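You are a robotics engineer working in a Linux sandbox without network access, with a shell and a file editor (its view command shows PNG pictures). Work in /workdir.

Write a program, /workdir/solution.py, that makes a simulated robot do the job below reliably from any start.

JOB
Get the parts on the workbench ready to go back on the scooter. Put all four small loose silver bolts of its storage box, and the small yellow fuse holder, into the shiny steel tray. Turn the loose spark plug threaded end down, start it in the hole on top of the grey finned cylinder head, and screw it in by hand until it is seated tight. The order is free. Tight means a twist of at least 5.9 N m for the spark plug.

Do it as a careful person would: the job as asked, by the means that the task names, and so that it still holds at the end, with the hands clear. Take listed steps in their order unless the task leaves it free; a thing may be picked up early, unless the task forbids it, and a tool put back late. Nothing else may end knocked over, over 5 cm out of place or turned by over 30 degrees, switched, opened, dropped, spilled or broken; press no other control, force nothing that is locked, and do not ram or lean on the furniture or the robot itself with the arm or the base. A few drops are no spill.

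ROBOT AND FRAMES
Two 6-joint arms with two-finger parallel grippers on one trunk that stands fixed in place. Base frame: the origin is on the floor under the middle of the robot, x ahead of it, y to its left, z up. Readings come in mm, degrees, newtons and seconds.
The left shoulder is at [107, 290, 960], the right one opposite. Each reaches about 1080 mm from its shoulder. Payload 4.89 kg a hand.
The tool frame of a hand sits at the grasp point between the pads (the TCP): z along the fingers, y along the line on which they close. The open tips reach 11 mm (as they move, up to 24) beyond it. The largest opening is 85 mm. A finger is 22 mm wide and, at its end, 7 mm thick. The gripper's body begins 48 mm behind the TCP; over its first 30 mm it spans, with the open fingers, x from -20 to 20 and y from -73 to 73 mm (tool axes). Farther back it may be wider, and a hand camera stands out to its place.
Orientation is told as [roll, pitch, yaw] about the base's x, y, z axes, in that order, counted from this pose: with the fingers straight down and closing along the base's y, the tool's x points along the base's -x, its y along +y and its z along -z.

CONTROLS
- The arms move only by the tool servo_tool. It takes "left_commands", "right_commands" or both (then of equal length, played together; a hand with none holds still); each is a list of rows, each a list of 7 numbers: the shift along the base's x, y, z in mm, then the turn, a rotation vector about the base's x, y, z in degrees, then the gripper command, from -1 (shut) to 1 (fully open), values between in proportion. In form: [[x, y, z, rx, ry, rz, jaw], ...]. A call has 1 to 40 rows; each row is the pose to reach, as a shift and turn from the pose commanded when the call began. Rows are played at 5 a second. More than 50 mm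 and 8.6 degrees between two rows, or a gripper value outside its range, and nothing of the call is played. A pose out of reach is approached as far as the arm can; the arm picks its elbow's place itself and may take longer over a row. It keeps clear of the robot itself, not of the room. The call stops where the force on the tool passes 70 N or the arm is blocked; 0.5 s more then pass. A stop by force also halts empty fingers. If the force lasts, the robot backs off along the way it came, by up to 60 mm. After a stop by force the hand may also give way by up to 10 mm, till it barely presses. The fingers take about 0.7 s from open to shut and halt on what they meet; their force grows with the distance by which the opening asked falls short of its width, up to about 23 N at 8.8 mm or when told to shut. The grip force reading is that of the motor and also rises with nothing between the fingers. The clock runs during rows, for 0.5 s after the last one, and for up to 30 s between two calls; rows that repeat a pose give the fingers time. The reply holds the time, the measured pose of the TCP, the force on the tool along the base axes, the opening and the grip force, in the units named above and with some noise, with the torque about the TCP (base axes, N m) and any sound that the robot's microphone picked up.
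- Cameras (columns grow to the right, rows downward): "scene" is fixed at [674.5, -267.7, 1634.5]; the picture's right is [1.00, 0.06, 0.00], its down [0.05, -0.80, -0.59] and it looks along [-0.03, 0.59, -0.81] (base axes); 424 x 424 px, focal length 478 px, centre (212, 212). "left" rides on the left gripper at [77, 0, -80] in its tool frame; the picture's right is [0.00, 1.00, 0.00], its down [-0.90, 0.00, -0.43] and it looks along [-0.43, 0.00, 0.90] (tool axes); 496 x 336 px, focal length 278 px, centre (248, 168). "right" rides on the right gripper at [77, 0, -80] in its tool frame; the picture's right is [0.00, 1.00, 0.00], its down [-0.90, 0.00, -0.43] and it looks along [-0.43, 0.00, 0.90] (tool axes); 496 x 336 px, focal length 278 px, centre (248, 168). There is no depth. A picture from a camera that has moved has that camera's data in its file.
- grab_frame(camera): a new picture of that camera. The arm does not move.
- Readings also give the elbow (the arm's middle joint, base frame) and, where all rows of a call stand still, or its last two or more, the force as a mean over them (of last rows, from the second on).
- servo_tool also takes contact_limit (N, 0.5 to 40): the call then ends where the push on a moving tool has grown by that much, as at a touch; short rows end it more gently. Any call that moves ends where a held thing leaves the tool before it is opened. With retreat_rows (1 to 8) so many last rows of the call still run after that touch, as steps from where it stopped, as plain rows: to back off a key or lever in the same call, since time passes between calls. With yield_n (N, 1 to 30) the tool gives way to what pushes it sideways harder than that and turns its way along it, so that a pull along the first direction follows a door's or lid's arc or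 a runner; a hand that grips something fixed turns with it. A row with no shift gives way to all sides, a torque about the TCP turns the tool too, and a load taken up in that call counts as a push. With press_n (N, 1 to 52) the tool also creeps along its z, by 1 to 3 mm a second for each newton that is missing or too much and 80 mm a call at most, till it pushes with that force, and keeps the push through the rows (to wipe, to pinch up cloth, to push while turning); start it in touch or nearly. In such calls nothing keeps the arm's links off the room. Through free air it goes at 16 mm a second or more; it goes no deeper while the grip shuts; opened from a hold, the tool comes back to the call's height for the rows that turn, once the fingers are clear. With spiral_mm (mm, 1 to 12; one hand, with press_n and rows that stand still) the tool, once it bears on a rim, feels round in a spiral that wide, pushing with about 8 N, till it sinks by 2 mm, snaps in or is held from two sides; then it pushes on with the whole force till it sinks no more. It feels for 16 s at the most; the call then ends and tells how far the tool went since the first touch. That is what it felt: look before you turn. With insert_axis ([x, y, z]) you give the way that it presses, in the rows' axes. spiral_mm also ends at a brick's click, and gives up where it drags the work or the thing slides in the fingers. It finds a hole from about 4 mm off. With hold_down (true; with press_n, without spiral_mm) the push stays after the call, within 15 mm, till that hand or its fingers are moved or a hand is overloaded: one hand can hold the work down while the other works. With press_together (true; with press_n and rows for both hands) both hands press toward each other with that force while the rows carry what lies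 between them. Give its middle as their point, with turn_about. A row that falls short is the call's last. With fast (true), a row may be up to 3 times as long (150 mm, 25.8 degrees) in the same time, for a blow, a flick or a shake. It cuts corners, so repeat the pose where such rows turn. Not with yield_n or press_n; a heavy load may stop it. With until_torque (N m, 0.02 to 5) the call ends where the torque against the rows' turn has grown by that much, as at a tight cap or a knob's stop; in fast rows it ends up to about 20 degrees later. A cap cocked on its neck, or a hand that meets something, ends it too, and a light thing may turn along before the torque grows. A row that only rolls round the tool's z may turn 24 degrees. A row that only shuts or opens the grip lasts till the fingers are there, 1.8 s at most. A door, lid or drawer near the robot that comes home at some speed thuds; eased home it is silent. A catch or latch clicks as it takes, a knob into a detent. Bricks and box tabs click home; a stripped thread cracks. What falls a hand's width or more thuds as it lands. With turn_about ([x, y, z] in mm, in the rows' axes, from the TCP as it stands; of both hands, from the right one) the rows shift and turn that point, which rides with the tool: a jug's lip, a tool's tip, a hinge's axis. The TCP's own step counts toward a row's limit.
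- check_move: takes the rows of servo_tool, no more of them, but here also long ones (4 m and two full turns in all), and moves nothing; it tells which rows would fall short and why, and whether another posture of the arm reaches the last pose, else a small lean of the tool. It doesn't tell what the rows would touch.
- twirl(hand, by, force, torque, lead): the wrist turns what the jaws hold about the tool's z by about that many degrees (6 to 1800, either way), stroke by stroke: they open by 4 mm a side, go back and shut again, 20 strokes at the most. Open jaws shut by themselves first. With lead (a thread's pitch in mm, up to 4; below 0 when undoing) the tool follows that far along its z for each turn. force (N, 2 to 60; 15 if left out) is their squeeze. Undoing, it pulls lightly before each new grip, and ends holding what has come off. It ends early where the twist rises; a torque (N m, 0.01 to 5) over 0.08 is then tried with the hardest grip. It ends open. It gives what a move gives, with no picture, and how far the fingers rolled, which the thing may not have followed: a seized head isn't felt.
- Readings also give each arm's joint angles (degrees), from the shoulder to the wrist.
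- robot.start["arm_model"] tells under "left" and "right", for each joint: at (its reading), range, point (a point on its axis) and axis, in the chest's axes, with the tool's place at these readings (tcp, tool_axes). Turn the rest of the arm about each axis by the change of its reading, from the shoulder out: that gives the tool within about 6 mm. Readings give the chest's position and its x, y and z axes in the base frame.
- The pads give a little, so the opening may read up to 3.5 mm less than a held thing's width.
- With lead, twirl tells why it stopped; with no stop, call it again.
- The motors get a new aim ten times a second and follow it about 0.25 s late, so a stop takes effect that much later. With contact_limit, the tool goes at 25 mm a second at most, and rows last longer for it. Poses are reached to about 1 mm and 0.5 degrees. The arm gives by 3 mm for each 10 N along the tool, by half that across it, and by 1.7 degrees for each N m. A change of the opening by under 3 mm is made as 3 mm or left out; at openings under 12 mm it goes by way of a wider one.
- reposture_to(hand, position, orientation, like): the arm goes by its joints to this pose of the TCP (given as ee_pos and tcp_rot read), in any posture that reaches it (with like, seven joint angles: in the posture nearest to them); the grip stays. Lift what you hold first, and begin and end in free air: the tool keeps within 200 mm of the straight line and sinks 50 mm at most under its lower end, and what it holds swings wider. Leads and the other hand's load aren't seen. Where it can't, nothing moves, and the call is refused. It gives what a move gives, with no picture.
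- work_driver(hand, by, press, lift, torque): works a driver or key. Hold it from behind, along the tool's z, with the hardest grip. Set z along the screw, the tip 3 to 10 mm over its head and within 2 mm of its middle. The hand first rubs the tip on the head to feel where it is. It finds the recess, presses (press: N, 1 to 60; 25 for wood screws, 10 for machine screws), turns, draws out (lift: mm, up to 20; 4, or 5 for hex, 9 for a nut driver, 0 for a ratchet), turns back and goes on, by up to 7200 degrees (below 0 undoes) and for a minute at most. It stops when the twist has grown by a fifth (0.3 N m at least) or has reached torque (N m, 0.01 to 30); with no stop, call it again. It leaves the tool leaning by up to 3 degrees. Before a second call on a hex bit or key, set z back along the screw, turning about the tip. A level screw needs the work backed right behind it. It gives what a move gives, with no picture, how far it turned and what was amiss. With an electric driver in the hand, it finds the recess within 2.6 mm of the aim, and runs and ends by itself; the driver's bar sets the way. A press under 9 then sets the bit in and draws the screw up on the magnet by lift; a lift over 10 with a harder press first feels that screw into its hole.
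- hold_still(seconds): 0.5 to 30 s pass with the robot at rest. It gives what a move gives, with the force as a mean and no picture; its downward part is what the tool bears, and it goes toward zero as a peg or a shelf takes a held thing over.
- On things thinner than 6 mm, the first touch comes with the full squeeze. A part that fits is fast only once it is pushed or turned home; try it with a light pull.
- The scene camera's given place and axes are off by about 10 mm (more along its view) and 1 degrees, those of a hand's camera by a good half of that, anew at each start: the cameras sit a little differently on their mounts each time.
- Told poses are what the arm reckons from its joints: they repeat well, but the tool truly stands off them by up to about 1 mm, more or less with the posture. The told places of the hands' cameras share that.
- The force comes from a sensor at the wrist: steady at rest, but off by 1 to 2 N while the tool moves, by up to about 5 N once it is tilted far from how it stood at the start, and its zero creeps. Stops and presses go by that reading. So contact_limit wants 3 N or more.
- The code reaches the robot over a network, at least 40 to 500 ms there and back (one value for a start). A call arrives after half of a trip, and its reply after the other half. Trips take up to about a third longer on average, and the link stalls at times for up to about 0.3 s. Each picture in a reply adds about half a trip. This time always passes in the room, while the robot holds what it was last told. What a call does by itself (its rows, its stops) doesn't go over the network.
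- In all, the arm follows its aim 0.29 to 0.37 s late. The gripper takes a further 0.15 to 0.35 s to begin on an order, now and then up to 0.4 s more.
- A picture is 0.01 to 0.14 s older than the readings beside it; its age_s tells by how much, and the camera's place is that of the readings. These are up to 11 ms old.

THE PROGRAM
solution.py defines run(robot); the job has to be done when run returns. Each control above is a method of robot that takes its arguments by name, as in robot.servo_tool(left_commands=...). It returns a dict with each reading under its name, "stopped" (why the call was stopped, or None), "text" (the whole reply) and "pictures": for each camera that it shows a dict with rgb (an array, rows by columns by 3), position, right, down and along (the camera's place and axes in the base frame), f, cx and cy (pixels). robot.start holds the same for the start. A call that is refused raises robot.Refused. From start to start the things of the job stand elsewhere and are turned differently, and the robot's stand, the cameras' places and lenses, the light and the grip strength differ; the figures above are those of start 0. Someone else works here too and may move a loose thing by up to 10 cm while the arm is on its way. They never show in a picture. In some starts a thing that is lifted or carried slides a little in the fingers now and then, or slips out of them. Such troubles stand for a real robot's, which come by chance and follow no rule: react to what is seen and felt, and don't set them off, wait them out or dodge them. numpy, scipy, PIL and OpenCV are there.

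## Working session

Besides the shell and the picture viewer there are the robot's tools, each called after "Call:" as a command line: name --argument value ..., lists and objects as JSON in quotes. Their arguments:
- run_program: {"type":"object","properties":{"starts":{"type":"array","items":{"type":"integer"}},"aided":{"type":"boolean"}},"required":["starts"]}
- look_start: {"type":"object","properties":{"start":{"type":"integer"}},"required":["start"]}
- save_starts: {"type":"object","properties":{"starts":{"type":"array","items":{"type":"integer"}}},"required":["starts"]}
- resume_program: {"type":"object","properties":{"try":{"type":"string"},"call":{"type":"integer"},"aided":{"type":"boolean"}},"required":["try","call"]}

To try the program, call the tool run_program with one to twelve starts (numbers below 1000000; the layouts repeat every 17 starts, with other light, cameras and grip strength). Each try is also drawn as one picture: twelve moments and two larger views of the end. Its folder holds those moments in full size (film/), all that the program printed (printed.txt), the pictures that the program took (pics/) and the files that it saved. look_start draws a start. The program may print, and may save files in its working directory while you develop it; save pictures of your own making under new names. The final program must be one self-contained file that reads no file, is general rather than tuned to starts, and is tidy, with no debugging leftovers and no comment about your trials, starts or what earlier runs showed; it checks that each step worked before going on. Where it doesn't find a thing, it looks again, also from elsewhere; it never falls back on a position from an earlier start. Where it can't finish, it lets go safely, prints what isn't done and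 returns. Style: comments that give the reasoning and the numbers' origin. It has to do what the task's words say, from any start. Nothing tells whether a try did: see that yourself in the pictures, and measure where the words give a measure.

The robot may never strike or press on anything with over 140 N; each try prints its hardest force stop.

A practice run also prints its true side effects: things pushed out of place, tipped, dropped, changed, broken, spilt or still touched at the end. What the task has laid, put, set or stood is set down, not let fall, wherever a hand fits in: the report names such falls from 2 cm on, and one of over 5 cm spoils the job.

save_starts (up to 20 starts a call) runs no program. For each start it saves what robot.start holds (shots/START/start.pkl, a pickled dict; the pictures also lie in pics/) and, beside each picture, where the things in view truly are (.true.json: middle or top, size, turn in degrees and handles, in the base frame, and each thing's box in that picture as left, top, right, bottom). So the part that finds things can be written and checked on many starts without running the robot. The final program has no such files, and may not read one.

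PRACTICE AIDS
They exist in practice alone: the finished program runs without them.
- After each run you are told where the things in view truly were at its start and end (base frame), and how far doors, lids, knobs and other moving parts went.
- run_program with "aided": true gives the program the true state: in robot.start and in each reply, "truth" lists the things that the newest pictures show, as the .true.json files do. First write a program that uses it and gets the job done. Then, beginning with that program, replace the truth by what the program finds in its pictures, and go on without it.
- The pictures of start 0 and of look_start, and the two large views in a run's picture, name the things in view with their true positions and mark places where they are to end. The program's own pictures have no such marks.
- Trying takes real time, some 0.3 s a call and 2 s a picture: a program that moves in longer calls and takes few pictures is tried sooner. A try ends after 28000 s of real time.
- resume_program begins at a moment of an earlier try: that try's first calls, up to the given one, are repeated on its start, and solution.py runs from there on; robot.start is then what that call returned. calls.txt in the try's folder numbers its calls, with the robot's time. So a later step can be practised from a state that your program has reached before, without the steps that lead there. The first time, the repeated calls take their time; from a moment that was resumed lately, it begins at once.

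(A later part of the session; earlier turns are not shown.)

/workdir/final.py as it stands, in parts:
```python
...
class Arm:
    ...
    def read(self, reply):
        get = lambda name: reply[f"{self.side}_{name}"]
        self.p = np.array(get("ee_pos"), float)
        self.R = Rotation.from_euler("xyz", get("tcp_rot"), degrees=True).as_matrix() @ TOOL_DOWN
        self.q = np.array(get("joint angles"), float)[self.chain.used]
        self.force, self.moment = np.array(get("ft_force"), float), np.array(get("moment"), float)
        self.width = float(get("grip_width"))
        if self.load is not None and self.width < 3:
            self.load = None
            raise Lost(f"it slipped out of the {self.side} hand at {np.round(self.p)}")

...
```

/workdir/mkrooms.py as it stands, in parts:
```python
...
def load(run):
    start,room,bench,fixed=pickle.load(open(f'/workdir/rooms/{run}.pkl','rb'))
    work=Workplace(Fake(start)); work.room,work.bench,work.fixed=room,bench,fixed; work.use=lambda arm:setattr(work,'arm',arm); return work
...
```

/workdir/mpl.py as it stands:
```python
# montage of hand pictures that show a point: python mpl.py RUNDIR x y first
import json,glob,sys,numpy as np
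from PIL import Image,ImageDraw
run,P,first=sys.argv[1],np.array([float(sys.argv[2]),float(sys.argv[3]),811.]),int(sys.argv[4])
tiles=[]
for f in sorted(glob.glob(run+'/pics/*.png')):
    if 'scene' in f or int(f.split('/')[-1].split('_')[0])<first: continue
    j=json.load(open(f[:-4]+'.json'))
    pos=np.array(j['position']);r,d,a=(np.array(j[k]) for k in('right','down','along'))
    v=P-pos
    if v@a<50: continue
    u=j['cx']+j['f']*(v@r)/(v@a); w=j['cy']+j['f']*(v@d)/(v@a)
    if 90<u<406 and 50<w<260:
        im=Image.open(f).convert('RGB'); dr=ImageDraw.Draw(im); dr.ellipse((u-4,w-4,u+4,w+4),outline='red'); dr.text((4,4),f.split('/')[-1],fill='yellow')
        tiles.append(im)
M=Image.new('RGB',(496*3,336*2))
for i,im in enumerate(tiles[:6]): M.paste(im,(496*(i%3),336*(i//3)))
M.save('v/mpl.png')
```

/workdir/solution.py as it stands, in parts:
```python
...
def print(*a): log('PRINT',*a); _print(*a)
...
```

View /workdir/runs/053_start307/film.png

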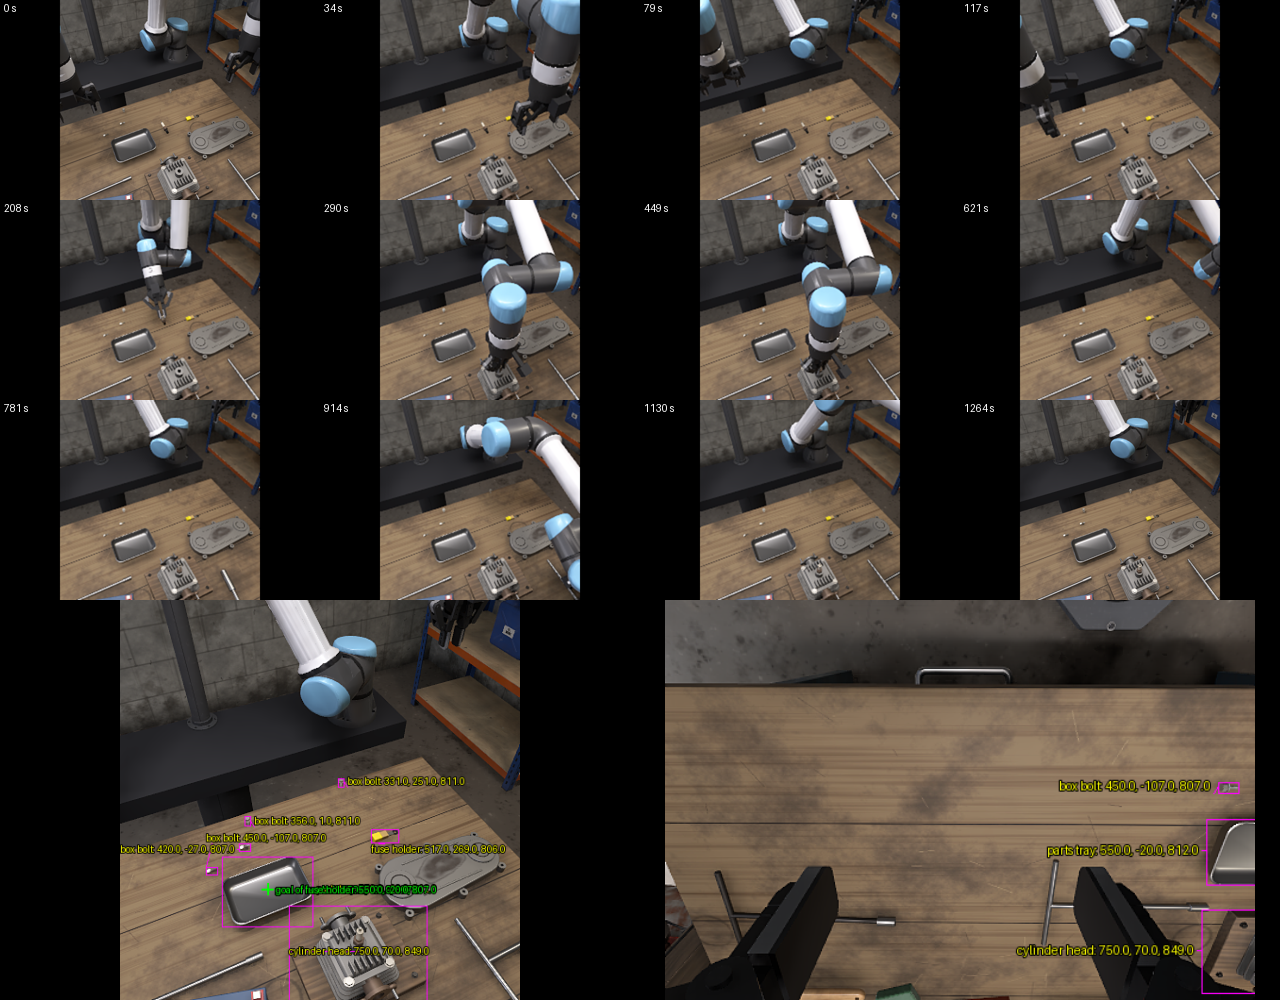

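```bash
cd /workdir; cat > mrec.py <<'E'
import pickle,sys,numpy as np
from PIL import Image,ImageDraw
f=open(sys.argv[1]+'/rec.pkl','rb'); R=[]
while True:
    try: R.append(pickle.load(f))
    except EOFError: break
last=None; tiles=[]
for n,(name,k,rep) in enumerate(R):
    for t in rep.get('truth') or []:
        if t['name']=='funnel':
            s=(tuple(t['centre']),t['yaw'],t['tilt'])
            if s!=last: print(n,name,s,t.get('size')); last=s
    if name=='grab_frame' and 'left' in rep['pictures']:
        j=rep['pictures']['left']
        v=np.array([940,280,830.])-j['position']; r,d,a=(np.array(j[x]) for x in('right','down','along'))
        u=j['cx']+j['f']*(v@r)/(v@a); w=j['cy']+j['f']*(v@d)/(v@a)
        if n>105 and v@a>50 and 40<u<456 and 30<w<300:
            im=Image.fromarray(np.uint8(j['rgb'])); ImageDraw.Draw(im).text((4,4),str(n),fill='yellow'); tiles.append(im)
M=Image.new('RGB',(496*3,336*2))
for i,im in enumerate(tiles[:6]): M.paste(im,(496*(i%3),336*(i//3)))
M.save('v/mpl.png')
for n in range(110,150):
    name,k,rep=R[n]
    if 'left_ee_pos' in rep: print(n,name,len(k.get('left_commands',[])),rep['left_ee_pos'],rep['left_tcp_rot'],rep['left_ft_force'],rep['left_grip_width'],[l for l in rep['text'].split('\n') if 'heard' in l])
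E
python mrec.py runs/053_start307
```

```text
19 servo_tool ((1020.0, 248.0, 862.0), -90.0, 0) [135.0, 115.0, 125.0]
112 servo_tool 4 [869.3, 226.9, 866.0] [-14.8, 0.2, -6.7] [0.3, -0.5, 0.2] 24.4 []
113 servo_tool 1 [869.4, 227.4, 856.8] [-15.2, 0.3, -6.2] [-0.3, -0.7, 1.3] 24.4 []
114 servo_tool 1 [870.3, 226.6, 855.7] [-14.8, 0.1, -6.7] [0.0, -0.5, 1.0] 24.4 []
115 servo_tool 1 [869.4, 227.1, 855.9] [-14.8, 0.1, -6.7] [-0.7, -0.7, 0.9] 24.4 []
116 servo_tool 7 [869.1, 226.7, 828.5] [-15.3, 0.3, -6.2] [-0.3, -1.1, 1.0] 24.4 []
117 servo_tool 1 [869.1, 226.8, 828.6] [-15.3, 0.3, -6.2] [-0.2, -0.6, 1.1] 15.1 []
118 servo_tool 3 [869.6, 226.1, 826.4] [-14.8, 0.0, -6.2] [0.5, -1.1, 2.4] 15.1 []
119 servo_tool 1 [869.1, 226.1, 826.1] [-14.8, 0.1, -6.2] [0.0, 0.6, 2.1] 11.5 []
120 servo_tool 4 [869.0, 225.1, 965.6] [-14.8, 0.1, -6.2] [-0.2, -0.7, -2.7] 11.5 []
121 servo_tool 1 [868.8, 226.8, 965.6] [-14.8, 0.1, -6.2] [0.3, -0.7, -2.5] 11.5 []
122 servo_tool 13 [837.7, 343.8, 966.3] [-15.0, 0.0, -88.6] [-0.5, -0.7, -2.9] 11.5 []
123 servo_tool 1 [844.6, 342.9, 959.1] [-14.9, 0.0, -88.6] [-0.5, -0.2, -2.2] 11.5 []
124 servo_tool 3 [844.7, 343.3, 847.7] [-14.6, 0.2, -89.0] [-0.3, -0.5, -2.7] 11.5 []
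125 servo_tool 4 [845.2, 342.6, 833.6] [-14.6, 0.1, -88.4] [-0.6, -0.6, -2.4] 11.5 []
126 servo_tool 7 [845.1, 342.9, 826.1] [-14.7, 0.1, -88.4] [-0.3, -1.0, -1.7] 11.5 []
127 hold_still 0 [845.2, 343.0, 826.2] [-14.6, 0.1, -88.4] [-0.5, -0.4, -2.3] 11.5 []
128 servo_tool 1 [845.3, 343.0, 827.0] [-15.3, -0.1, -88.9] [-0.5, -0.7, -2.6] 11.5 []
129 servo_tool 1 [845.4, 343.0, 827.5] [-15.3, -0.1, -88.9] [-0.5, -0.6, 1.1] 24.8 []
130 servo_tool 1 [844.5, 342.7, 872.8] [-14.5, 0.1, -88.4] [-0.5, -0.9, 0.5] 24.8 []
133 servo_tool 1 [845.1, 342.6, 882.2] [-14.6, 0.1, -88.4] [-0.7, -0.3, -0.1] 24.8 []
134 servo_tool 4 [840.3, 408.7, 1000.3] [-0.1, 0.2, -89.9] [0.1, 0.0, 0.2] 24.8 []
135 servo_tool 1 [840.4, 408.7, 1000.4] [-0.1, 0.2, -89.9] [0.1, 0.0, -0.1] 85.2 []
136 hold_still 0 [840.4, 408.7, 1000.4] [-0.1, 0.2, -89.9] [0.1, 0.3, 0.2] 85.2 []
139 servo_tool 5 [845.0, 327.4, 908.5] [-16.6, 26.9, -96.2] [0.1, 0.1, -1.0] 24.0 []
140 servo_tool 2 [845.4, 328.1, 859.5] [-17.1, 27.1, -96.4] [0.3, 0.6, -0.9] 24.0 []
141 servo_tool 1 [845.0, 327.4, 858.7] [-17.1, 27.1, -96.4] [0.3, 0.4, -1.0] 24.0 []
142 servo_tool 8 [845.3, 327.5, 830.3] [-16.4, 27.4, -96.1] [0.4, 0.0, -0.3] 24.0 []
143 servo_tool 1 [845.4, 327.4, 830.1] [-16.4, 27.4, -96.1] [0.6, 0.3, -0.5] 15.1 []
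144 servo_tool 3 [845.0, 328.5, 828.8] [-17.2, 27.0, -96.5] [0.3, 0.6, -0.9] 15.1 []
145 servo_tool 1 [845.1, 328.5, 828.7] [-17.2, 27.0, -96.5] [1.0, 0.1, -0.5] 11.5 []
148 servo_tool 18 [844.3, 329.1, 917.1] [10.0, -32.3, -70.4] [0.4, -0.8, 1.1] 0.0 ['heard: thud']
149 servo_tool 1 [844.3, 329.1, 917.2] [9.9, -32.4, -70.4] [0.4, -0.4, 1.2] 12.8 []
```

View /workdir/v/mpl.png

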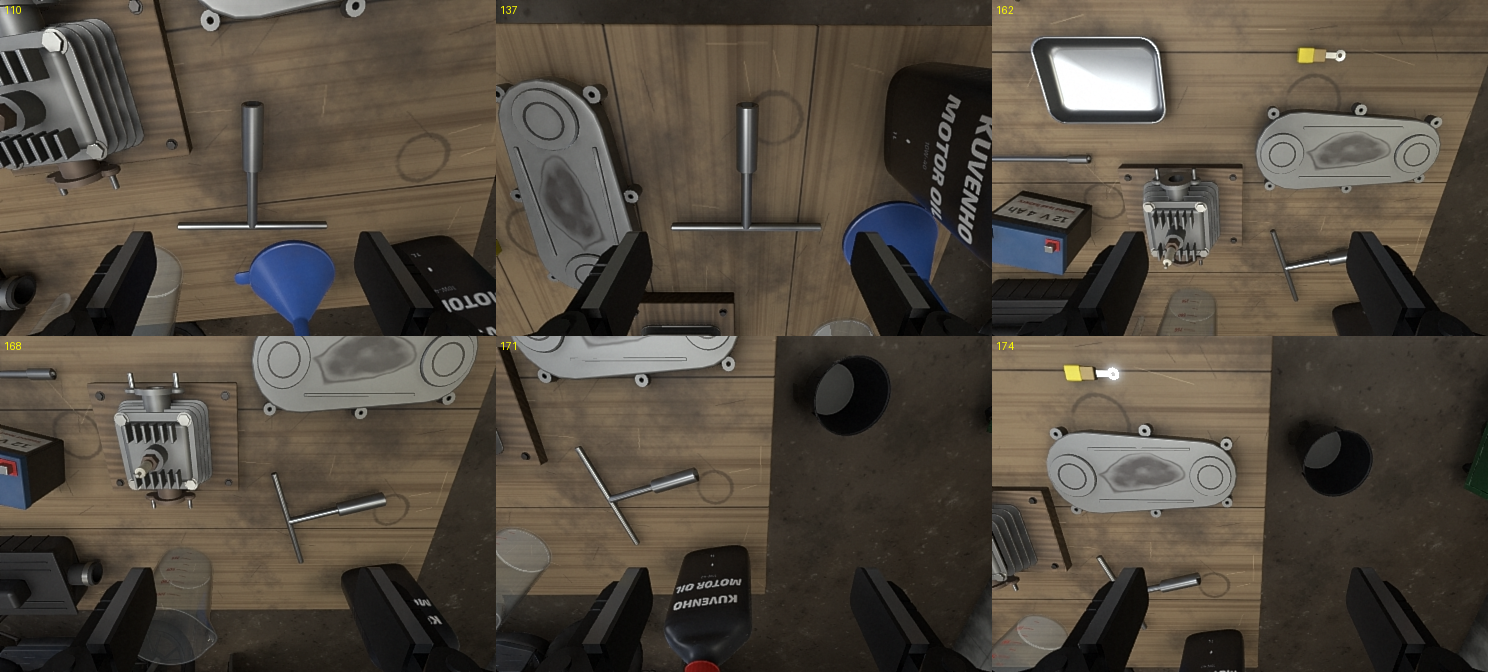

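```bash
cd /workdir; for d in runs/04[4-9]_* runs/05[0-2]_*; do s=${d##*start}; n=$(grep -c "slipped" $d/printed.txt); if [ "$n" != 0 ]; then echo "$d layout $((s%17)): $(grep -h 'slipped\|Not done' $d/printed.txt | sed 's/it slipped out of the//' | tr '\n' '|' | cut -c1-260)"; fi; done; echo; for d in runs/04[4-9]_* runs/05[0-2]_*; do s=${d##*start}; echo $((s%17)); done | sort -n | uniq -c | tr '\n' ';'
```

```text
runs/044_start11 layout 11: With the fuse:  right hand at [386. -76. 866.]|
runs/046_start52 layout 1: Trouble:  left hand at [833. 350. 870.]|
runs/046_start61 layout 10: With the fuse:  right hand at [548.  29. 867.]|
runs/046_start63 layout 12: Trouble:  left hand at [697. 488. 908.]|Trouble:  left hand at [ 814.  218. 1011.]|Not done: the plug is not tight|
runs/048_start74 layout 6: Trouble:  left hand at [274.  33. 858.]|Trouble:  left hand at [425. -27. 839.]|
runs/048_start78 layout 10: Trouble:  left hand at [ 894.  199. 1076.]|Not done: the plug is not tight|
runs/048_start79 layout 11: Trouble:  right hand at [392. -71. 990.]|
runs/049_start94 layout 9: Trouble:  left hand at [425. 224. 866.]|Trouble:  left hand at [733. 450. 891.]|
runs/050_start97 layout 12: With the fuse:  left hand at [622.  23. 865.]|
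runs/050_start98 layout 13: Trouble:  left hand at [920. 132. 855.]|
runs/051_start205 layout 1: Trouble:  left hand at [823. 340. 898.]|Trouble:  left hand at [ 870.  334. 1022.]|
runs/052_start307 layout 1: Trouble:  left hand at [ 769.  174. 1075.]|Not done: the plug is not tight|

      6 0;      6 1;      5 2;      6 3;      5 4;      6 5;      5 6;      4 7;      5 8;      5 9;      4 10;      5 11;      6 12;      7 13;      5 14;      6 15;      6 16;
```

```bash
cd /workdir; cat runs/046_start63/printed.txt; grep -n "survey\|examine\|!!" runs/046_start63/log.txt | cut -c1-330 | head -30; ls runs/046_start63 runs/046_start63/pics | head -20; python mpl.py runs/046_start63 780 300 400
```

```text
Trouble: it slipped out of the left hand at [697. 488. 908.]
Trouble: it slipped out of the left hand at [ 814.  218. 1011.]
Trouble: no spanner is to be seen
Trouble: no spanner is to be seen
Trouble: no spanner is to be seen
Not done: the plug is not tight
1:  98.9 #71 survey 799.4763522255506 [('head', 'F(1.14 [833.  227.  897.5] 45)'), ('tray', 'F(0.96 [755.   20.5 824.5] 135)'), ('spanner', 'F(1.20 [695.  492.5 810.5] 134)'), ('fuse', 'F(1.03 [450.   61.5 809.5] 9)'), ('plug', 'F(1.10 [626.5 104.5 808.5] 47)'), ('bolt', 'F(0.90 [670.1 -76.4 808.5] 131)'), ('bolt', 'F(0.91 [ 747
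3: 158.1 #89 examine  plug F(1.10 [626.5 104.5 808.5] 47) -> F(1.13 [627.  104.5 808.5] 46) [1s]
17: 514.8 #266 examine  spanner F(1.20 [695.  492.5 810.5] 134) -> F(1.16 [693.  493.5 810.5] 135) [2s]
20: 533.9 #279 stand_up  Hold([91.5  0.  40.4] [83.   0.  60.7]) ([ 816.1  213.6 1067.9],) !! Lost it slipped out of the left hand at [697. 488. 908.]
21: 533.9 #279 fit_socket  Hold([91.5  0.  40.4] [83.   0.  60.7]) [834.1 226.3 897.5] 110.0 !! Lost it slipped out of the left hand at [697. 488. 908.]
24: 628.7 #349 survey 799.4763522255506 [('head', 'F(1.14 [833.  227.  897.5] 45)'), ('seated plug', 'F(1.00 [834.1 226.3 897.5] 0)'), ('tray', 'F(0.91 [754.   20.  824.5] 136)'), ('spanner', 'F(1.09 [723.  519.  810.5] 162)'), ('fuse', 'F(1.02 [450.   62.  809.5] 10)'), ('bolt', 'F(0.92 [669.7 -76.  808.5] 135)'), ('bolt', 'F(0
25: 669.8 #357 examine  spanner F(1.09 [723.  519.  810.5] 162) -> F(1.09 [721.  520.  810.5] 162) [2s]
30: 713.3 #380 fit_socket  Hold([96.3 -0.1 26.9] [88.2 -0.  47. ]) [834.1 226.3 897.5] 110.0 !! Lost it slipped out of the left hand at [ 814.  218. 1011.]
33: 816.3 #452 survey 799.4763522255506 [('head', 'F(1.14 [833.  227.  897.5] 45)'), ('seated plug', 'F(1.00 [834.1 226.3 897.5] 0)'), ('tray', 'F(0.97 [755.   21.5 824.5] 135)'), ('fuse', 'F(1.00 [451.   62.  809.5] 10)'), ('bolt', 'F(0.88 [ 639.1 -131.9  808.5] None)'), ('bolt', 'F(0.89 [669.4 -76.5 808.5] 139)'), ('bolt', 'F(
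36: 947.1 #522 survey 799.4763522255506 [('head', 'F(1.14 [833.  227.  897.5] 45)'), ('seated plug', 'F(1.00 [834.1 226.3 897.5] 0)'), ('tray', 'F(0.98 [755.5  20.5 824.5] 135)'), ('fuse', 'F(1.03 [449.5  61.5 809.5] 10)'), ('bolt', 'F(0.91 [ 747.6 -112.6  808.5] 130)'), ('bolt', 'F(0.91 [670.5 -77.  808.5] 134)'), ('bolt', 'F(0
39:1075.1 #591 survey 799.4763522255506 [('head', 'F(1.14 [833.  227.  897.5] 45)'), ('seated plug', 'F(1.00 [834.1 226.3 897.5] 0)'), ('tray', 'F(0.87 [754.   20.5 824.5] 134)'), ('fuse', 'F(0.99 [449.5  62.  809.5] 10)'), ('bolt', 'F(0.89 [ 639.5 -131.1  808.5] None)'), ('bolt', 'F(0.84 [512.6  -2.4 808.5] None)'), ('bolt', 'F
42:1114.4 #596 examine  tray F(0.87 [754.   20.5 824.5] 134) -> F(1.05 [755.   22.5 824.5] 135) [4s]
43:1122.5 #600 examine  fuse F(0.99 [449.5  62.  809.5] 10) -> F(1.01 [450.   61.5 809.5] 10) [2s]
47:1153.7 #623 examine  tray F(1.05 [755.   22.5 824.5] 135) -> F(1.03 [755.   22.5 824.5] 135) [4s]
49:1159.2 #626 examine  tray F(1.03 [755.   22.5 824.5] 135) -> F(1.03 [755.   22.5 824.5] 135) [4s]
50:1166.5 #630 examine  bolt F(0.91 [670.  -75.6 808.5] 138) -> F(1.00 [669.1 -75.8 808.5] 134) [0s]
54:1200.1 #654 examine  tray F(1.03 [755.   22.5 824.5] 135) -> F(1.02 [755.   22.5 824.5] 135) [4s]
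56:1217.1 #663 examine  bolt F(0.91 [ 747.7 -111.8  808.5] 133) -> F(1.00 [ 747.5 -111.7  808.5] 134) [0s]
60:1249.9 #686 examine  tray F(1.02 [755.   22.5 824.5] 135) -> F(1.04 [756.   21.5 824.5] 135) [4s]
62:1266.6 #693 examine  bolt F(0.89 [ 639.5 -131.1  808.5] None) -> F(1.00 [ 641.3 -133.6  808.5] None) [1s]
66:1298.9 #715 examine  tray F(1.04 [756.   21.5 824.5] 135) -> F(1.02 [755.   22.5 824.5] 135) [5s]
68:1308.1 #719 examine  bolt F(0.84 [512.6  -2.4 808.5] None) -> F(1.00 [516.6  -4.1 808.5] None) [0s]
72:1338.8 #740 examine  tray F(1.02 [755.   22.5 824.5] 135) -> F(1.02 [756.   21.5 824.5] 135) [4s]
runs/046_start63:
cal.pkl
calls.txt
film
film.png
log.txt
pics
printed.txt
rec.pkl
solution.py

runs/046_start63/pics:
000_left.json
000_left.png
000_right.json
000_right.png
000_scene.json
000_scene.png
007_left.json
007_left.png
```

```bash
cd /workdir; python build.py; python -c "import solution"; awk 'length>130{print FILENAME": "FNR}' solution.py; grep -n -i "truth\|dev only\|pickle\|trial\|start [0-9]\|debug\|TODO" solution.py; python -m pyflakes solution.py 2>&1 | head; diff solution_052.py solution.py; sed -n 560,720p solution.py; cat src/f_parts.py
```

```text
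1543:        # The fingers start 45 degrees off the bar and meet it at 20; the plug is tight some 15 degrees later.
python3.13: No module named pyflakes
1431a1432,1434
> # Ways to take the spanner, the best first: by how much the fingers lean toward its socket, and the hand's yaw on it.
> TO_RAISE = [(28, 180), (35, 180), (20, 180)]                    # slanted, so that the wrist can stand it up
> TO_SHIFT = list(product((0, 15, -15, 28), (180, 0)))            # from whichever side is free
1439,1440c1442,1443
< def shaft_grips(work, spanner, home, arms):
<     """The shaft, near the centre of weight, between fingers that lean toward the socket; the same hold must reach its home.
---
> def shaft_grips(work, spanner, home, arms, ways):
>     """Grips on the shaft, near the centre of weight; the same hold must reach the spanner's home.
1444c1447
<     for arm, lean, rolled in product(arms, (28, 35, 20), (15, -15)):
---
>     for arm, (lean, yaw), rolled in product(arms, ways, (15, -15)):
1447c1450
<             R, p = axes @ turn([rolled, 0, 0]) @ attitude(180, (lean - 4.4, 0, 0)), middle - 14 * axes[:, 0]
---
>             R, p = axes @ turn([rolled, 0, 0]) @ attitude(yaw, (lean - 4.4, 0, 0)), middle - 14 * axes[:, 0]
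1451c1454
<         yield Option(abs(lean - 28) / 4, arm, 24, poses)
---
>         yield Option(abs(lean - ways[0][0]) / 4, arm, 24, poses)
1454c1457
< def take_spanner(work, home):
---
> def take_spanner(work, home, ways):
1457c1460
<     option = work.choose(shaft_grips(work, spanner, home, work.arms))
---
>     option = work.choose(shaft_grips(work, spanner, home, work.arms, ways))
1462c1465
<         option = work.choose(shaft_grips(work, spanner, home, [work.arm]))
---
>         option = work.choose(shaft_grips(work, spanner, home, [work.arm], ways))
1602,1604c1605,1608
<             # Half of the 5 cm and 30 degrees by which it may be out of place.
<             in_place = np.linalg.norm(spanner.point - self.home.point) < 25 and abs(wrap(spanner.yaw - self.home.yaw)) < 15
<             if self.twist >= TIGHT and in_place:
---
>             # Half of the 5 cm and 30 degrees by which it may be out of place, as after a slip.
>             if np.linalg.norm(spanner.point - self.home.point) > 25 or abs(wrap(spanner.yaw - self.home.yaw)) > 15:
>                 lay_spanner(work, take_spanner(work, self.home, TO_SHIFT), self.home)
>             if self.twist >= TIGHT:
1606,1618c1610,1620
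<             hold = take_spanner(work, self.home)
<             if self.twist < TIGHT:
<                 self.standing = work.arm, hold, fit_socket(work, hold, self.centre, self.corners)
<         if self.standing:
<             arm, hold, yaw = self.standing
<             for _ in range(3):
<                 if self.twist < AIM:
<                     twist, yaw = lever(work, self.centre, yaw)
<                     self.twist, self.standing, self.corners = max(twist, self.twist), (arm, hold, yaw), yaw + 90
<             # The same hold lays it on the same side. It is now taken 5 mm deeper, by which it will sink onto the bench.
<             hold = hold._replace(foot=hold.foot - 5 * np.cross(hold.axes[:, 0], [0, 1, 0]))
<             pull_spanner(work, arm, hold, self.centre, yaw)
<             self.standing = None
---
>             hold = take_spanner(work, self.home, TO_RAISE)
>             self.standing = work.arm, hold, fit_socket(work, hold, self.centre, self.corners)
>         arm, hold, yaw = self.standing
>         for _ in range(3):
>             if self.twist < AIM:
>                 twist, yaw = lever(work, self.centre, yaw)
>                 self.twist, self.standing, self.corners = max(twist, self.twist), (arm, hold, yaw), yaw + 90
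>         # The same hold lays it on the same side. It is now taken 5 mm deeper, by which it will sink onto the bench.
>         hold = hold._replace(foot=hold.foot - 5 * np.cross(hold.axes[:, 0], [0, 1, 0]))
>         pull_spanner(work, arm, hold, self.centre, yaw)
>         self.standing = None
    for yaw in yaws:
        fit = scores(chart, shape, yaw) * allowed
        best, turned = np.maximum(fit, best), np.where(fit > best, yaw, turned)
    while True:
        peak = np.unravel_index(best.argmax(), best.shape)
        yield Found(float(best[peak]), points[peak], float(turned[peak]))
        best[np.linalg.norm(points - points[peak], axis=-1) < shape.radius] = 0


def find(views, shape, middle, half, likely=lambda points: True):
    """Searches the views for a shape that lies on the level of middle and within half of it, first coarsely, then finely."""
    scale, step = (3.0, 4.0) if shape.radius > 60 else (1.5, 10.0)
    level = middle[2] + shape.height
    patch = Patch(at(middle, level), np.add(half, shape.radius), scale)
    allowed = (np.abs(patch.points() - middle)[..., :2] <= half).all(axis=-1) & likely(patch.points())
    rough, fine = list(islice(best_fits(Chart(views, patch), shape, np.arange(0, shape.period, step), allowed), 4)), []
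    for found in rough:
        if found.score >= 0.75 * rough[0].score:                # a coarse step may cost a quarter of the score
            patch = Patch(found.point, shape.radius + 4 * scale, scale / 3)
            allowed = np.linalg.norm(patch.points() - found.point, axis=-1) < 3 * scale
            yaws = found.yaw + np.arange(-7, 8) * step / 10 if shape.period > 1 else [0]
            fine.append(next(best_fits(Chart(views, patch), shape, yaws, allowed)))
    return max(fine, key=lambda found: found.score)


def grey_spots(chart, inset):
    """Spots of a bolt's size, 14 across and 22 long, with wood all round as far as the bench goes; yaw is None if round."""
    scale, places = chart.patch.scale, chart.patch.points()
    insets, margin = inset(places), int(10 / scale)
    disc = lambda mm: cv2.getStructuringElement(cv2.MORPH_ELLIPSE, (int(mm / scale) | 1,) * 2)
    warmth = blur(np.minimum(chart.warmth, 0.05), 1.0 / scale)
    # The colour of the dark under the bench's edge is noise.
    deficit = cv2.morphologyEx(warmth, cv2.MORPH_BLACKHAT, disc(25)) * (chart.seen & ((insets > -5) | (chart.light > -0.8)))
    blobs, spots = [], []
    for least in 0.09, 0.16:                                    # the second parts a bolt from a shadow beside it
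        # The flange's underside mirrors the wood and parts head and shank; closing by 5 mm joins them.
        labels, _ = ndimage.label(cv2.morphologyEx((deficit > least).astype(np.uint8), cv2.MORPH_CLOSE, disc(5)))
        for label, spans in enumerate(ndimage.find_objects(labels), 1):
            near = tuple(slice(max(span.start - margin, 0), span.stop + margin) for span in spans)
            blobs.append((near, labels[near] == label))
    for near, blob in blobs:
        if not 60 < blob.sum() * scale ** 2 < 450:
            continue
        axes = np.linalg.eigh(np.cov(places[near][blob, :2].T))[1]
        spread = places[near][blob, :2] @ axes
        width, length = np.ptp(spread, axis=0) + scale
        gap = ndimage.distance_transform_edt(~blob) * scale
        around = (gap > 1.5) & (gap < 5) & (insets[near] > 0)
        if not (7 < width < 22 and length < 31 and around.sum() * scale ** 2 > 60 and chart.seen[near][gap < 3].all()):
            continue
        level = np.median(warmth[near][around])
        depth = level - np.percentile(warmth[near][blob], 15)
        score = min(depth / 0.18, 1) * np.mean(warmth[near][around] > level - depth / 2) ** 4
        middle = at(axes @ (spread.max(axis=0) + spread.min(axis=0)) / 2, chart.patch.middle[2])
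        on_wood = level > -0.14 and np.median(chart.light[near][around]) > -1
        if on_wood and score > 0.45 and all(np.linalg.norm(spot.point - middle) > 12 for spot in spots):
            spots.append(Found(float(score), middle, bearing(axes[:, 1]) if length > 1.35 * width else None))
    return spots


def find_bolts(views, level, inset):
    """Grey spots, each rated by the better half of the views that show its place: a part of a tall thing wanders."""
    sightings = [(view, grey_spots(Chart([view], Patch(view.lift(view.K[:2, 2], level), 420, 1.2)), inset)) for view in views]
    spots = [(np.linalg.norm(spot.point - view.pose()[0]), spot) for view, found in sightings for spot in found]
    bolts = []
    for _, spot in sorted(spots, key=lambda s: s[0]):
        near = lambda others, mm: [other.score for other in others if np.linalg.norm(other.point - spot.point) < mm]
        if not near(bolts, 13):
            votes = sorted(max(near(found, 9), default=0) for view, found in sightings
                           if view.draw(Patch(spot.point, 12, 12), view.tones)[1].any())
            # One view alone is less sure than several.
            bolts.append(spot._replace(score=sum(votes[len(votes) // 2:]) / ((len(votes) + 1) // 2 + 0.2)))
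    return bolts


def sight_hole(views, guess):
    """The hole's middle: where the rays through the middle of its edge meet. Also how far they miss that point."""
    starts, rays = [], []
    for view in views:
        found = next(best_fits(Chart([view], Patch(guess, 16, 0.16)), HOLE_EDGE, [0]))
        if found.score > 0.4:
            starts.append(view.pose()[0])
            rays.append(unit(found.point - starts[-1]))
    if len(rays) < 2:
        raise Trouble("the hole's edge is not to be seen")
    across = np.array([np.eye(3) - np.outer(ray, ray) for ray in rays])
    point = np.linalg.solve(across.sum(axis=0), np.einsum("nij,nj->i", across, starts))
    return point, np.linalg.norm(np.einsum("nij,nj->ni", across, point - starts), axis=1).max()


def block(x, y, z, step):
    """Points that fill a box, at most step apart."""
    spans = [np.linspace(low, high, int(np.ceil((high - low) / step)) + 1) for low, high in (x, y, z)]
    return np.stack(np.meshgrid(*spans), axis=-1).reshape(-1, 3)


def tip_length(opening):
    """How far the finger tips reach beyond the TCP: they swing forward on an arc as they shut."""
    return np.interp(opening, [0, 30, 60, 85], [24.5, 23.5, 19, 11])


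def hand_points(opening):
    """Points on the gripper, its camera and the wrist, in tool axes."""
    tip, gap = tip_length(opening), opening / 2
    # Each slice of a finger: how far behind the tip, half its width, its outer side.
    slices = (0, 11, gap + 7), (10, 11, gap + 9), (22, 11, gap + 16), (36, 14, gap + 25), (55, 20, 50 + gap / 2), (85, 20, 73)
    finger = np.vstack([block((-half, half), (gap, outer), (tip - back,) * 2, 8 + back / 4) for back, half, outer in slices])
    camera = block((52, 102), (-27, 27), (-105, -55), 26)
    wrist = [radius * heading(angle) + z * UP
             for z, radius in ((-90, 42), (-150, 45), (-210, 60), (-280, 75)) for angle in range(0, 360, 30)]
    return np.vstack([finger, finger * [1, -1, 1], camera, wrist])


# What the known things take up: regions in the axes of their shapes, each with its height. The first holds all the others.
BODIES = {"head": [(box(-90, 90, 97), 0), (box(-76, 76, 96), 24), (box(-90, 90, 36), 80), (box(-56, 56, 56), 100)],
          "tray": [(rim(-60, 8), 0), (rim(-12, -5), 12), (rim(-5, 0), 26)],
          "spanner": [(both(box(-86, 86, 19), box(-86, -59, 98)), 0), (both(box(-78, 78, 11), box(-78, -67, 90)), 24)],
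          "plug": [(box(-39, 39, 15), 0), (box(-33, 33, 9), 18)],
          "fuse": [(box(-24, 52, 15), 0), (box(-18, 46, 9), 14)],
          "bolt": [(ring(0, 17), 0), (ring(0, 10), 22)],
          "standing plug": [(ring(0, 12), 165)],
          "seated plug": [(ring(0, 12), 147)],
          "standing spanner": [(ring(0, 92), 256)]}


class Room:
    """How high things stand on the bench. A place is empty wherever a camera sees bare wood behind it."""

    LEVELS = np.array([1, 8, 16, 24, 32, 44, 58, 72, 86, 100, 125, 150, 190, 260])

    def __init__(self, views, bench, marks):
        self.patch, self.bench = Patch([630, 0, bench], (480, 840), 3), bench
        self.xy = self.patch.points()[..., :2]
        standing = self.outline(Chart(views, self.patch), marks)
        self.insets, self.carved = self.distances(standing), np.zeros(standing.shape)
        # A ray that passes the bench's edge tells nothing, unless it meets a floor that looks like the wood.
        ends = (view.lift(np.dstack(np.indices(view.clear.shape)[::-1]), bench) for view in views)
        woods = [np.float32(np.dstack([wooden(view.tones), self.inset(end) > 0])) for view, end in zip(views, ends)]
        for level, above in zip(self.LEVELS, np.r_[self.LEVELS[1:], 260]):
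            drawn = [view.draw(self.layer(level), wood, farthest=700) for view, wood in zip(views, woods)]
            shown = sum(ok * (wood.max(axis=-1) > 0.5) for wood, ok in drawn)
            bare = sum(ok * (wood[..., 0] > 0.5) for wood, ok in drawn)
            # Metal may mirror the wood in one view, so a third of them, or three, have to agree.
            standing = standing & (bare < np.clip(shown / 3, 1, 3))
            if level == self.LEVELS[0]:
                standing = ndimage.binary_opening(standing & (shown > 0), np.ones((2, 2)))
            self.carved[standing] = above
        self.carved = ndimage.grey_closing(self.carved, 5)      # brown labels and the like carve narrow holes
        self.bulky = ndimage.binary_opening(self.carved > 44, iterations=4)      # wider than a bolt
        self.carved[self.flat(views) & (self.carved > 32)] = 32
        self.things, self.ways = [], None

    def layer(self, level):
        return Patch(at(self.patch.middle, self.bench + level), self.patch.half * self.patch.scale, self.patch.scale)

    def flat(self, views):
        """Where the views show one pattern on a level under 30 mm. A wide, low thing hides much wood and so seems tall."""
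        patterns, agreement = [blur(view.tones[..., 0], 1) - blur(view.tones[..., 0], 4) for view in views], 0
        for level in 14, 20, 26:
            drawn, shown = map(np.array, zip(*[view.draw(self.layer(level), pattern) for view, pattern in zip(views, patterns)]))
            others = shown.sum(axis=0) - 1
from e_work import *

# Places in the tray's axes, far enough apart and from its walls for the open fingers. The first is for the fuse holder.
SLOTS = {"fuse": [(21, 18), (21, 0)], "bolt": [(-42, 18), (-42, -18), (42, -18), (0, -18), (-21, 0), (21, -8)]}
TRAY_FLOOR = 4


def from_above(point, R, floor):
    """The tool's place that has the shut finger tips over the point, with their lowest corner 2 mm over the floor."""
    return at(point, floor + 2 + 11 * abs(R[2, 0]) + 12 * abs(R[2, 1])) - tip_length(12) * R[:, 2]


def grips(arm, part, floor, openings, skews):
    """Ways to take a lying part from above: across it, or askew, leaning or less open where a neighbour is in the way."""
    outward = bearing(part.point - arm.chain.base)
    axis = outward if part.yaw is None else part.yaw
    for opening, skew, back, lean in product(openings, skews, (0, 180), (0, 15, -15, 30, -30)):
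        yaw = axis + skew + back
        R = attitude(yaw, lean * heading(yaw))
        cost = (openings[0] - opening) / 3 + abs(lean) / 6 + abs(wrap(yaw - outward)) / 200
        yield Option(cost + (0 if part.yaw is None else abs(skew) / 8), arm, opening, [(from_above(part.point, R, floor), R)])


def stow(work, kind, guess, slots, layout):
    """Takes one small part and sets it down in the first of the slots that is free; layout tells the tray's ends apart."""
    room, tray = work.room, work.known("tray")
    along = layout + wrap(tray.yaw - layout, 180)
    arm, part = work.arm, work.examine(kind, guess)
    room.take(part)
    if kind == "fuse":
        # It is held by its yellow half, 20 mm from its middle; the pads turn it square to them.
        spot, ahead = part._replace(point=part.point - 6 * heading(part.yaw)), 20
        option = work.choose(grips(arm, spot, work.bench, (38, 30), (0, 8, -8)))
        outline = block((-12, 52), (-9, 9), (0, 12), 10)
    else:
        spot, ahead = part, 0
        option = work.choose(grips(arm, spot, work.bench, (36, 27), range(-75, 91, 15)))
        outline = block((-9, 9), (-9, 9), (0, 21), 10)
    if option is None:
        raise Trouble(f"the fingers have no room at the {kind}")
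    axis = bearing(option.poses[0][1][:, 1]) + 90
    axis += 180 * (abs(wrap(axis - (part.yaw or 0))) > 90)
    try:
        work.pick(option, (4, 25), at(spot.point, work.bench) + outline @ turn(axis * UP).T)
    except Trouble:
        room.put(kind, part._replace(score=0.9 * guess.score))  # so the others come first
        raise
    # The part keeps its level: the tool only turns about the upright, to lay it along or across the tray.
    offset, R = work.origin[0] - at(spot.point, work.bench) - ahead * heading(axis), work.origin[1]
    # If a part that has slipped blocks all free slots, this one may lie on top of it.
    for early, (u, v) in product((6, 18), slots):
        options = []
        for yaw in (0, 180) if kind == "fuse" else (0, 90, 180, 270):
            spin = wrap(along + yaw - axis)
            place = at(tray.point + u * heading(along) + v * heading(along + 90), work.bench + TRAY_FLOOR)
            pose = place + turn(spin * UP) @ offset, turn(spin * UP) @ R
            options.append(Option(abs(spin) / 100, arm, arm.width + 13, [pose]))
        option = work.choose(options)
        if option and work.set_down(*option.poses[0], early):
            slots.remove((u, v))
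            break
    else:
        raise Trouble(f"the {kind} finds no place in the tray")
    # The tray is loose too: see that it is still under the place.
    tips = option.poses[0][0] + 24 * option.poses[0][1][:, 2]
    if not inside(work.examine("tray", tray), rim(-60, -8), tips):
        raise Trouble(f"the {kind} was set down beside the tray")


def stow_all(work, kind, wanted, layout):
    """Puts so many parts of one kind into the tray; returns how many are left."""
    slots, slipped_in, troubles, vain, tray_seen = list(SLOTS[kind]), 0, 0, 0, False
    while wanted and troubles < 10 and vain < 3:
        try:
            if not (work.room.all(kind) and work.room.all("tray")):
                # What slipped out over the tray, and is not on the bench when that is looked over again, lies in the tray.
                if vain and wanted <= slipped_in and work.room.all("tray"):
                    return 0
                work.survey()
                vain += 1
                continue
            tray, part = work.known("tray"), work.known(kind)
            # There are only so many, so the least sure of the others are something else.
            for other in sorted(work.room.all(kind), key=lambda other: -other.score)[wanted + max(vain - 1, 0):]:
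                work.room.take(other)
            work.use(work.nearest(part.point, tray.point)[0])
            if not tray_seen:
                work.examine("tray", tray)
            stow(work, kind, part, slots, layout)
            wanted, vain, tray_seen = wanted - 1, 0, True
        except Trouble as trouble:
            print(f"With the {kind}: {trouble}")
            troubles, tray_seen = troubles + 1, False
            work.let_go()
            if isinstance(trouble, Lost):
                slipped_in += inside(work.known("tray"), rim(-60, 15), work.arm.p)
                vain = 0
                for other in work.room.all(kind):               # it may have hit them, so all are looked for anew
                    work.room.take(other)
    return wanted


def tidy_up(work):
    """Fills the tray, the fuse holder first, as its metal tab would pass for a bolt. Returns what is not done."""
    layout = persist(work, lambda work: work.known("tray").yaw)
    left = {"fuse holder": stow_all(work, "fuse", 1, layout)}
    if not left["fuse holder"]:
        del work.sought["fuse"]
    left["bolts"] = stow_all(work, "bolt", 4, layout)
    return [f"{name} not in the tray: {count}" for name, count in left.items() if count]
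```

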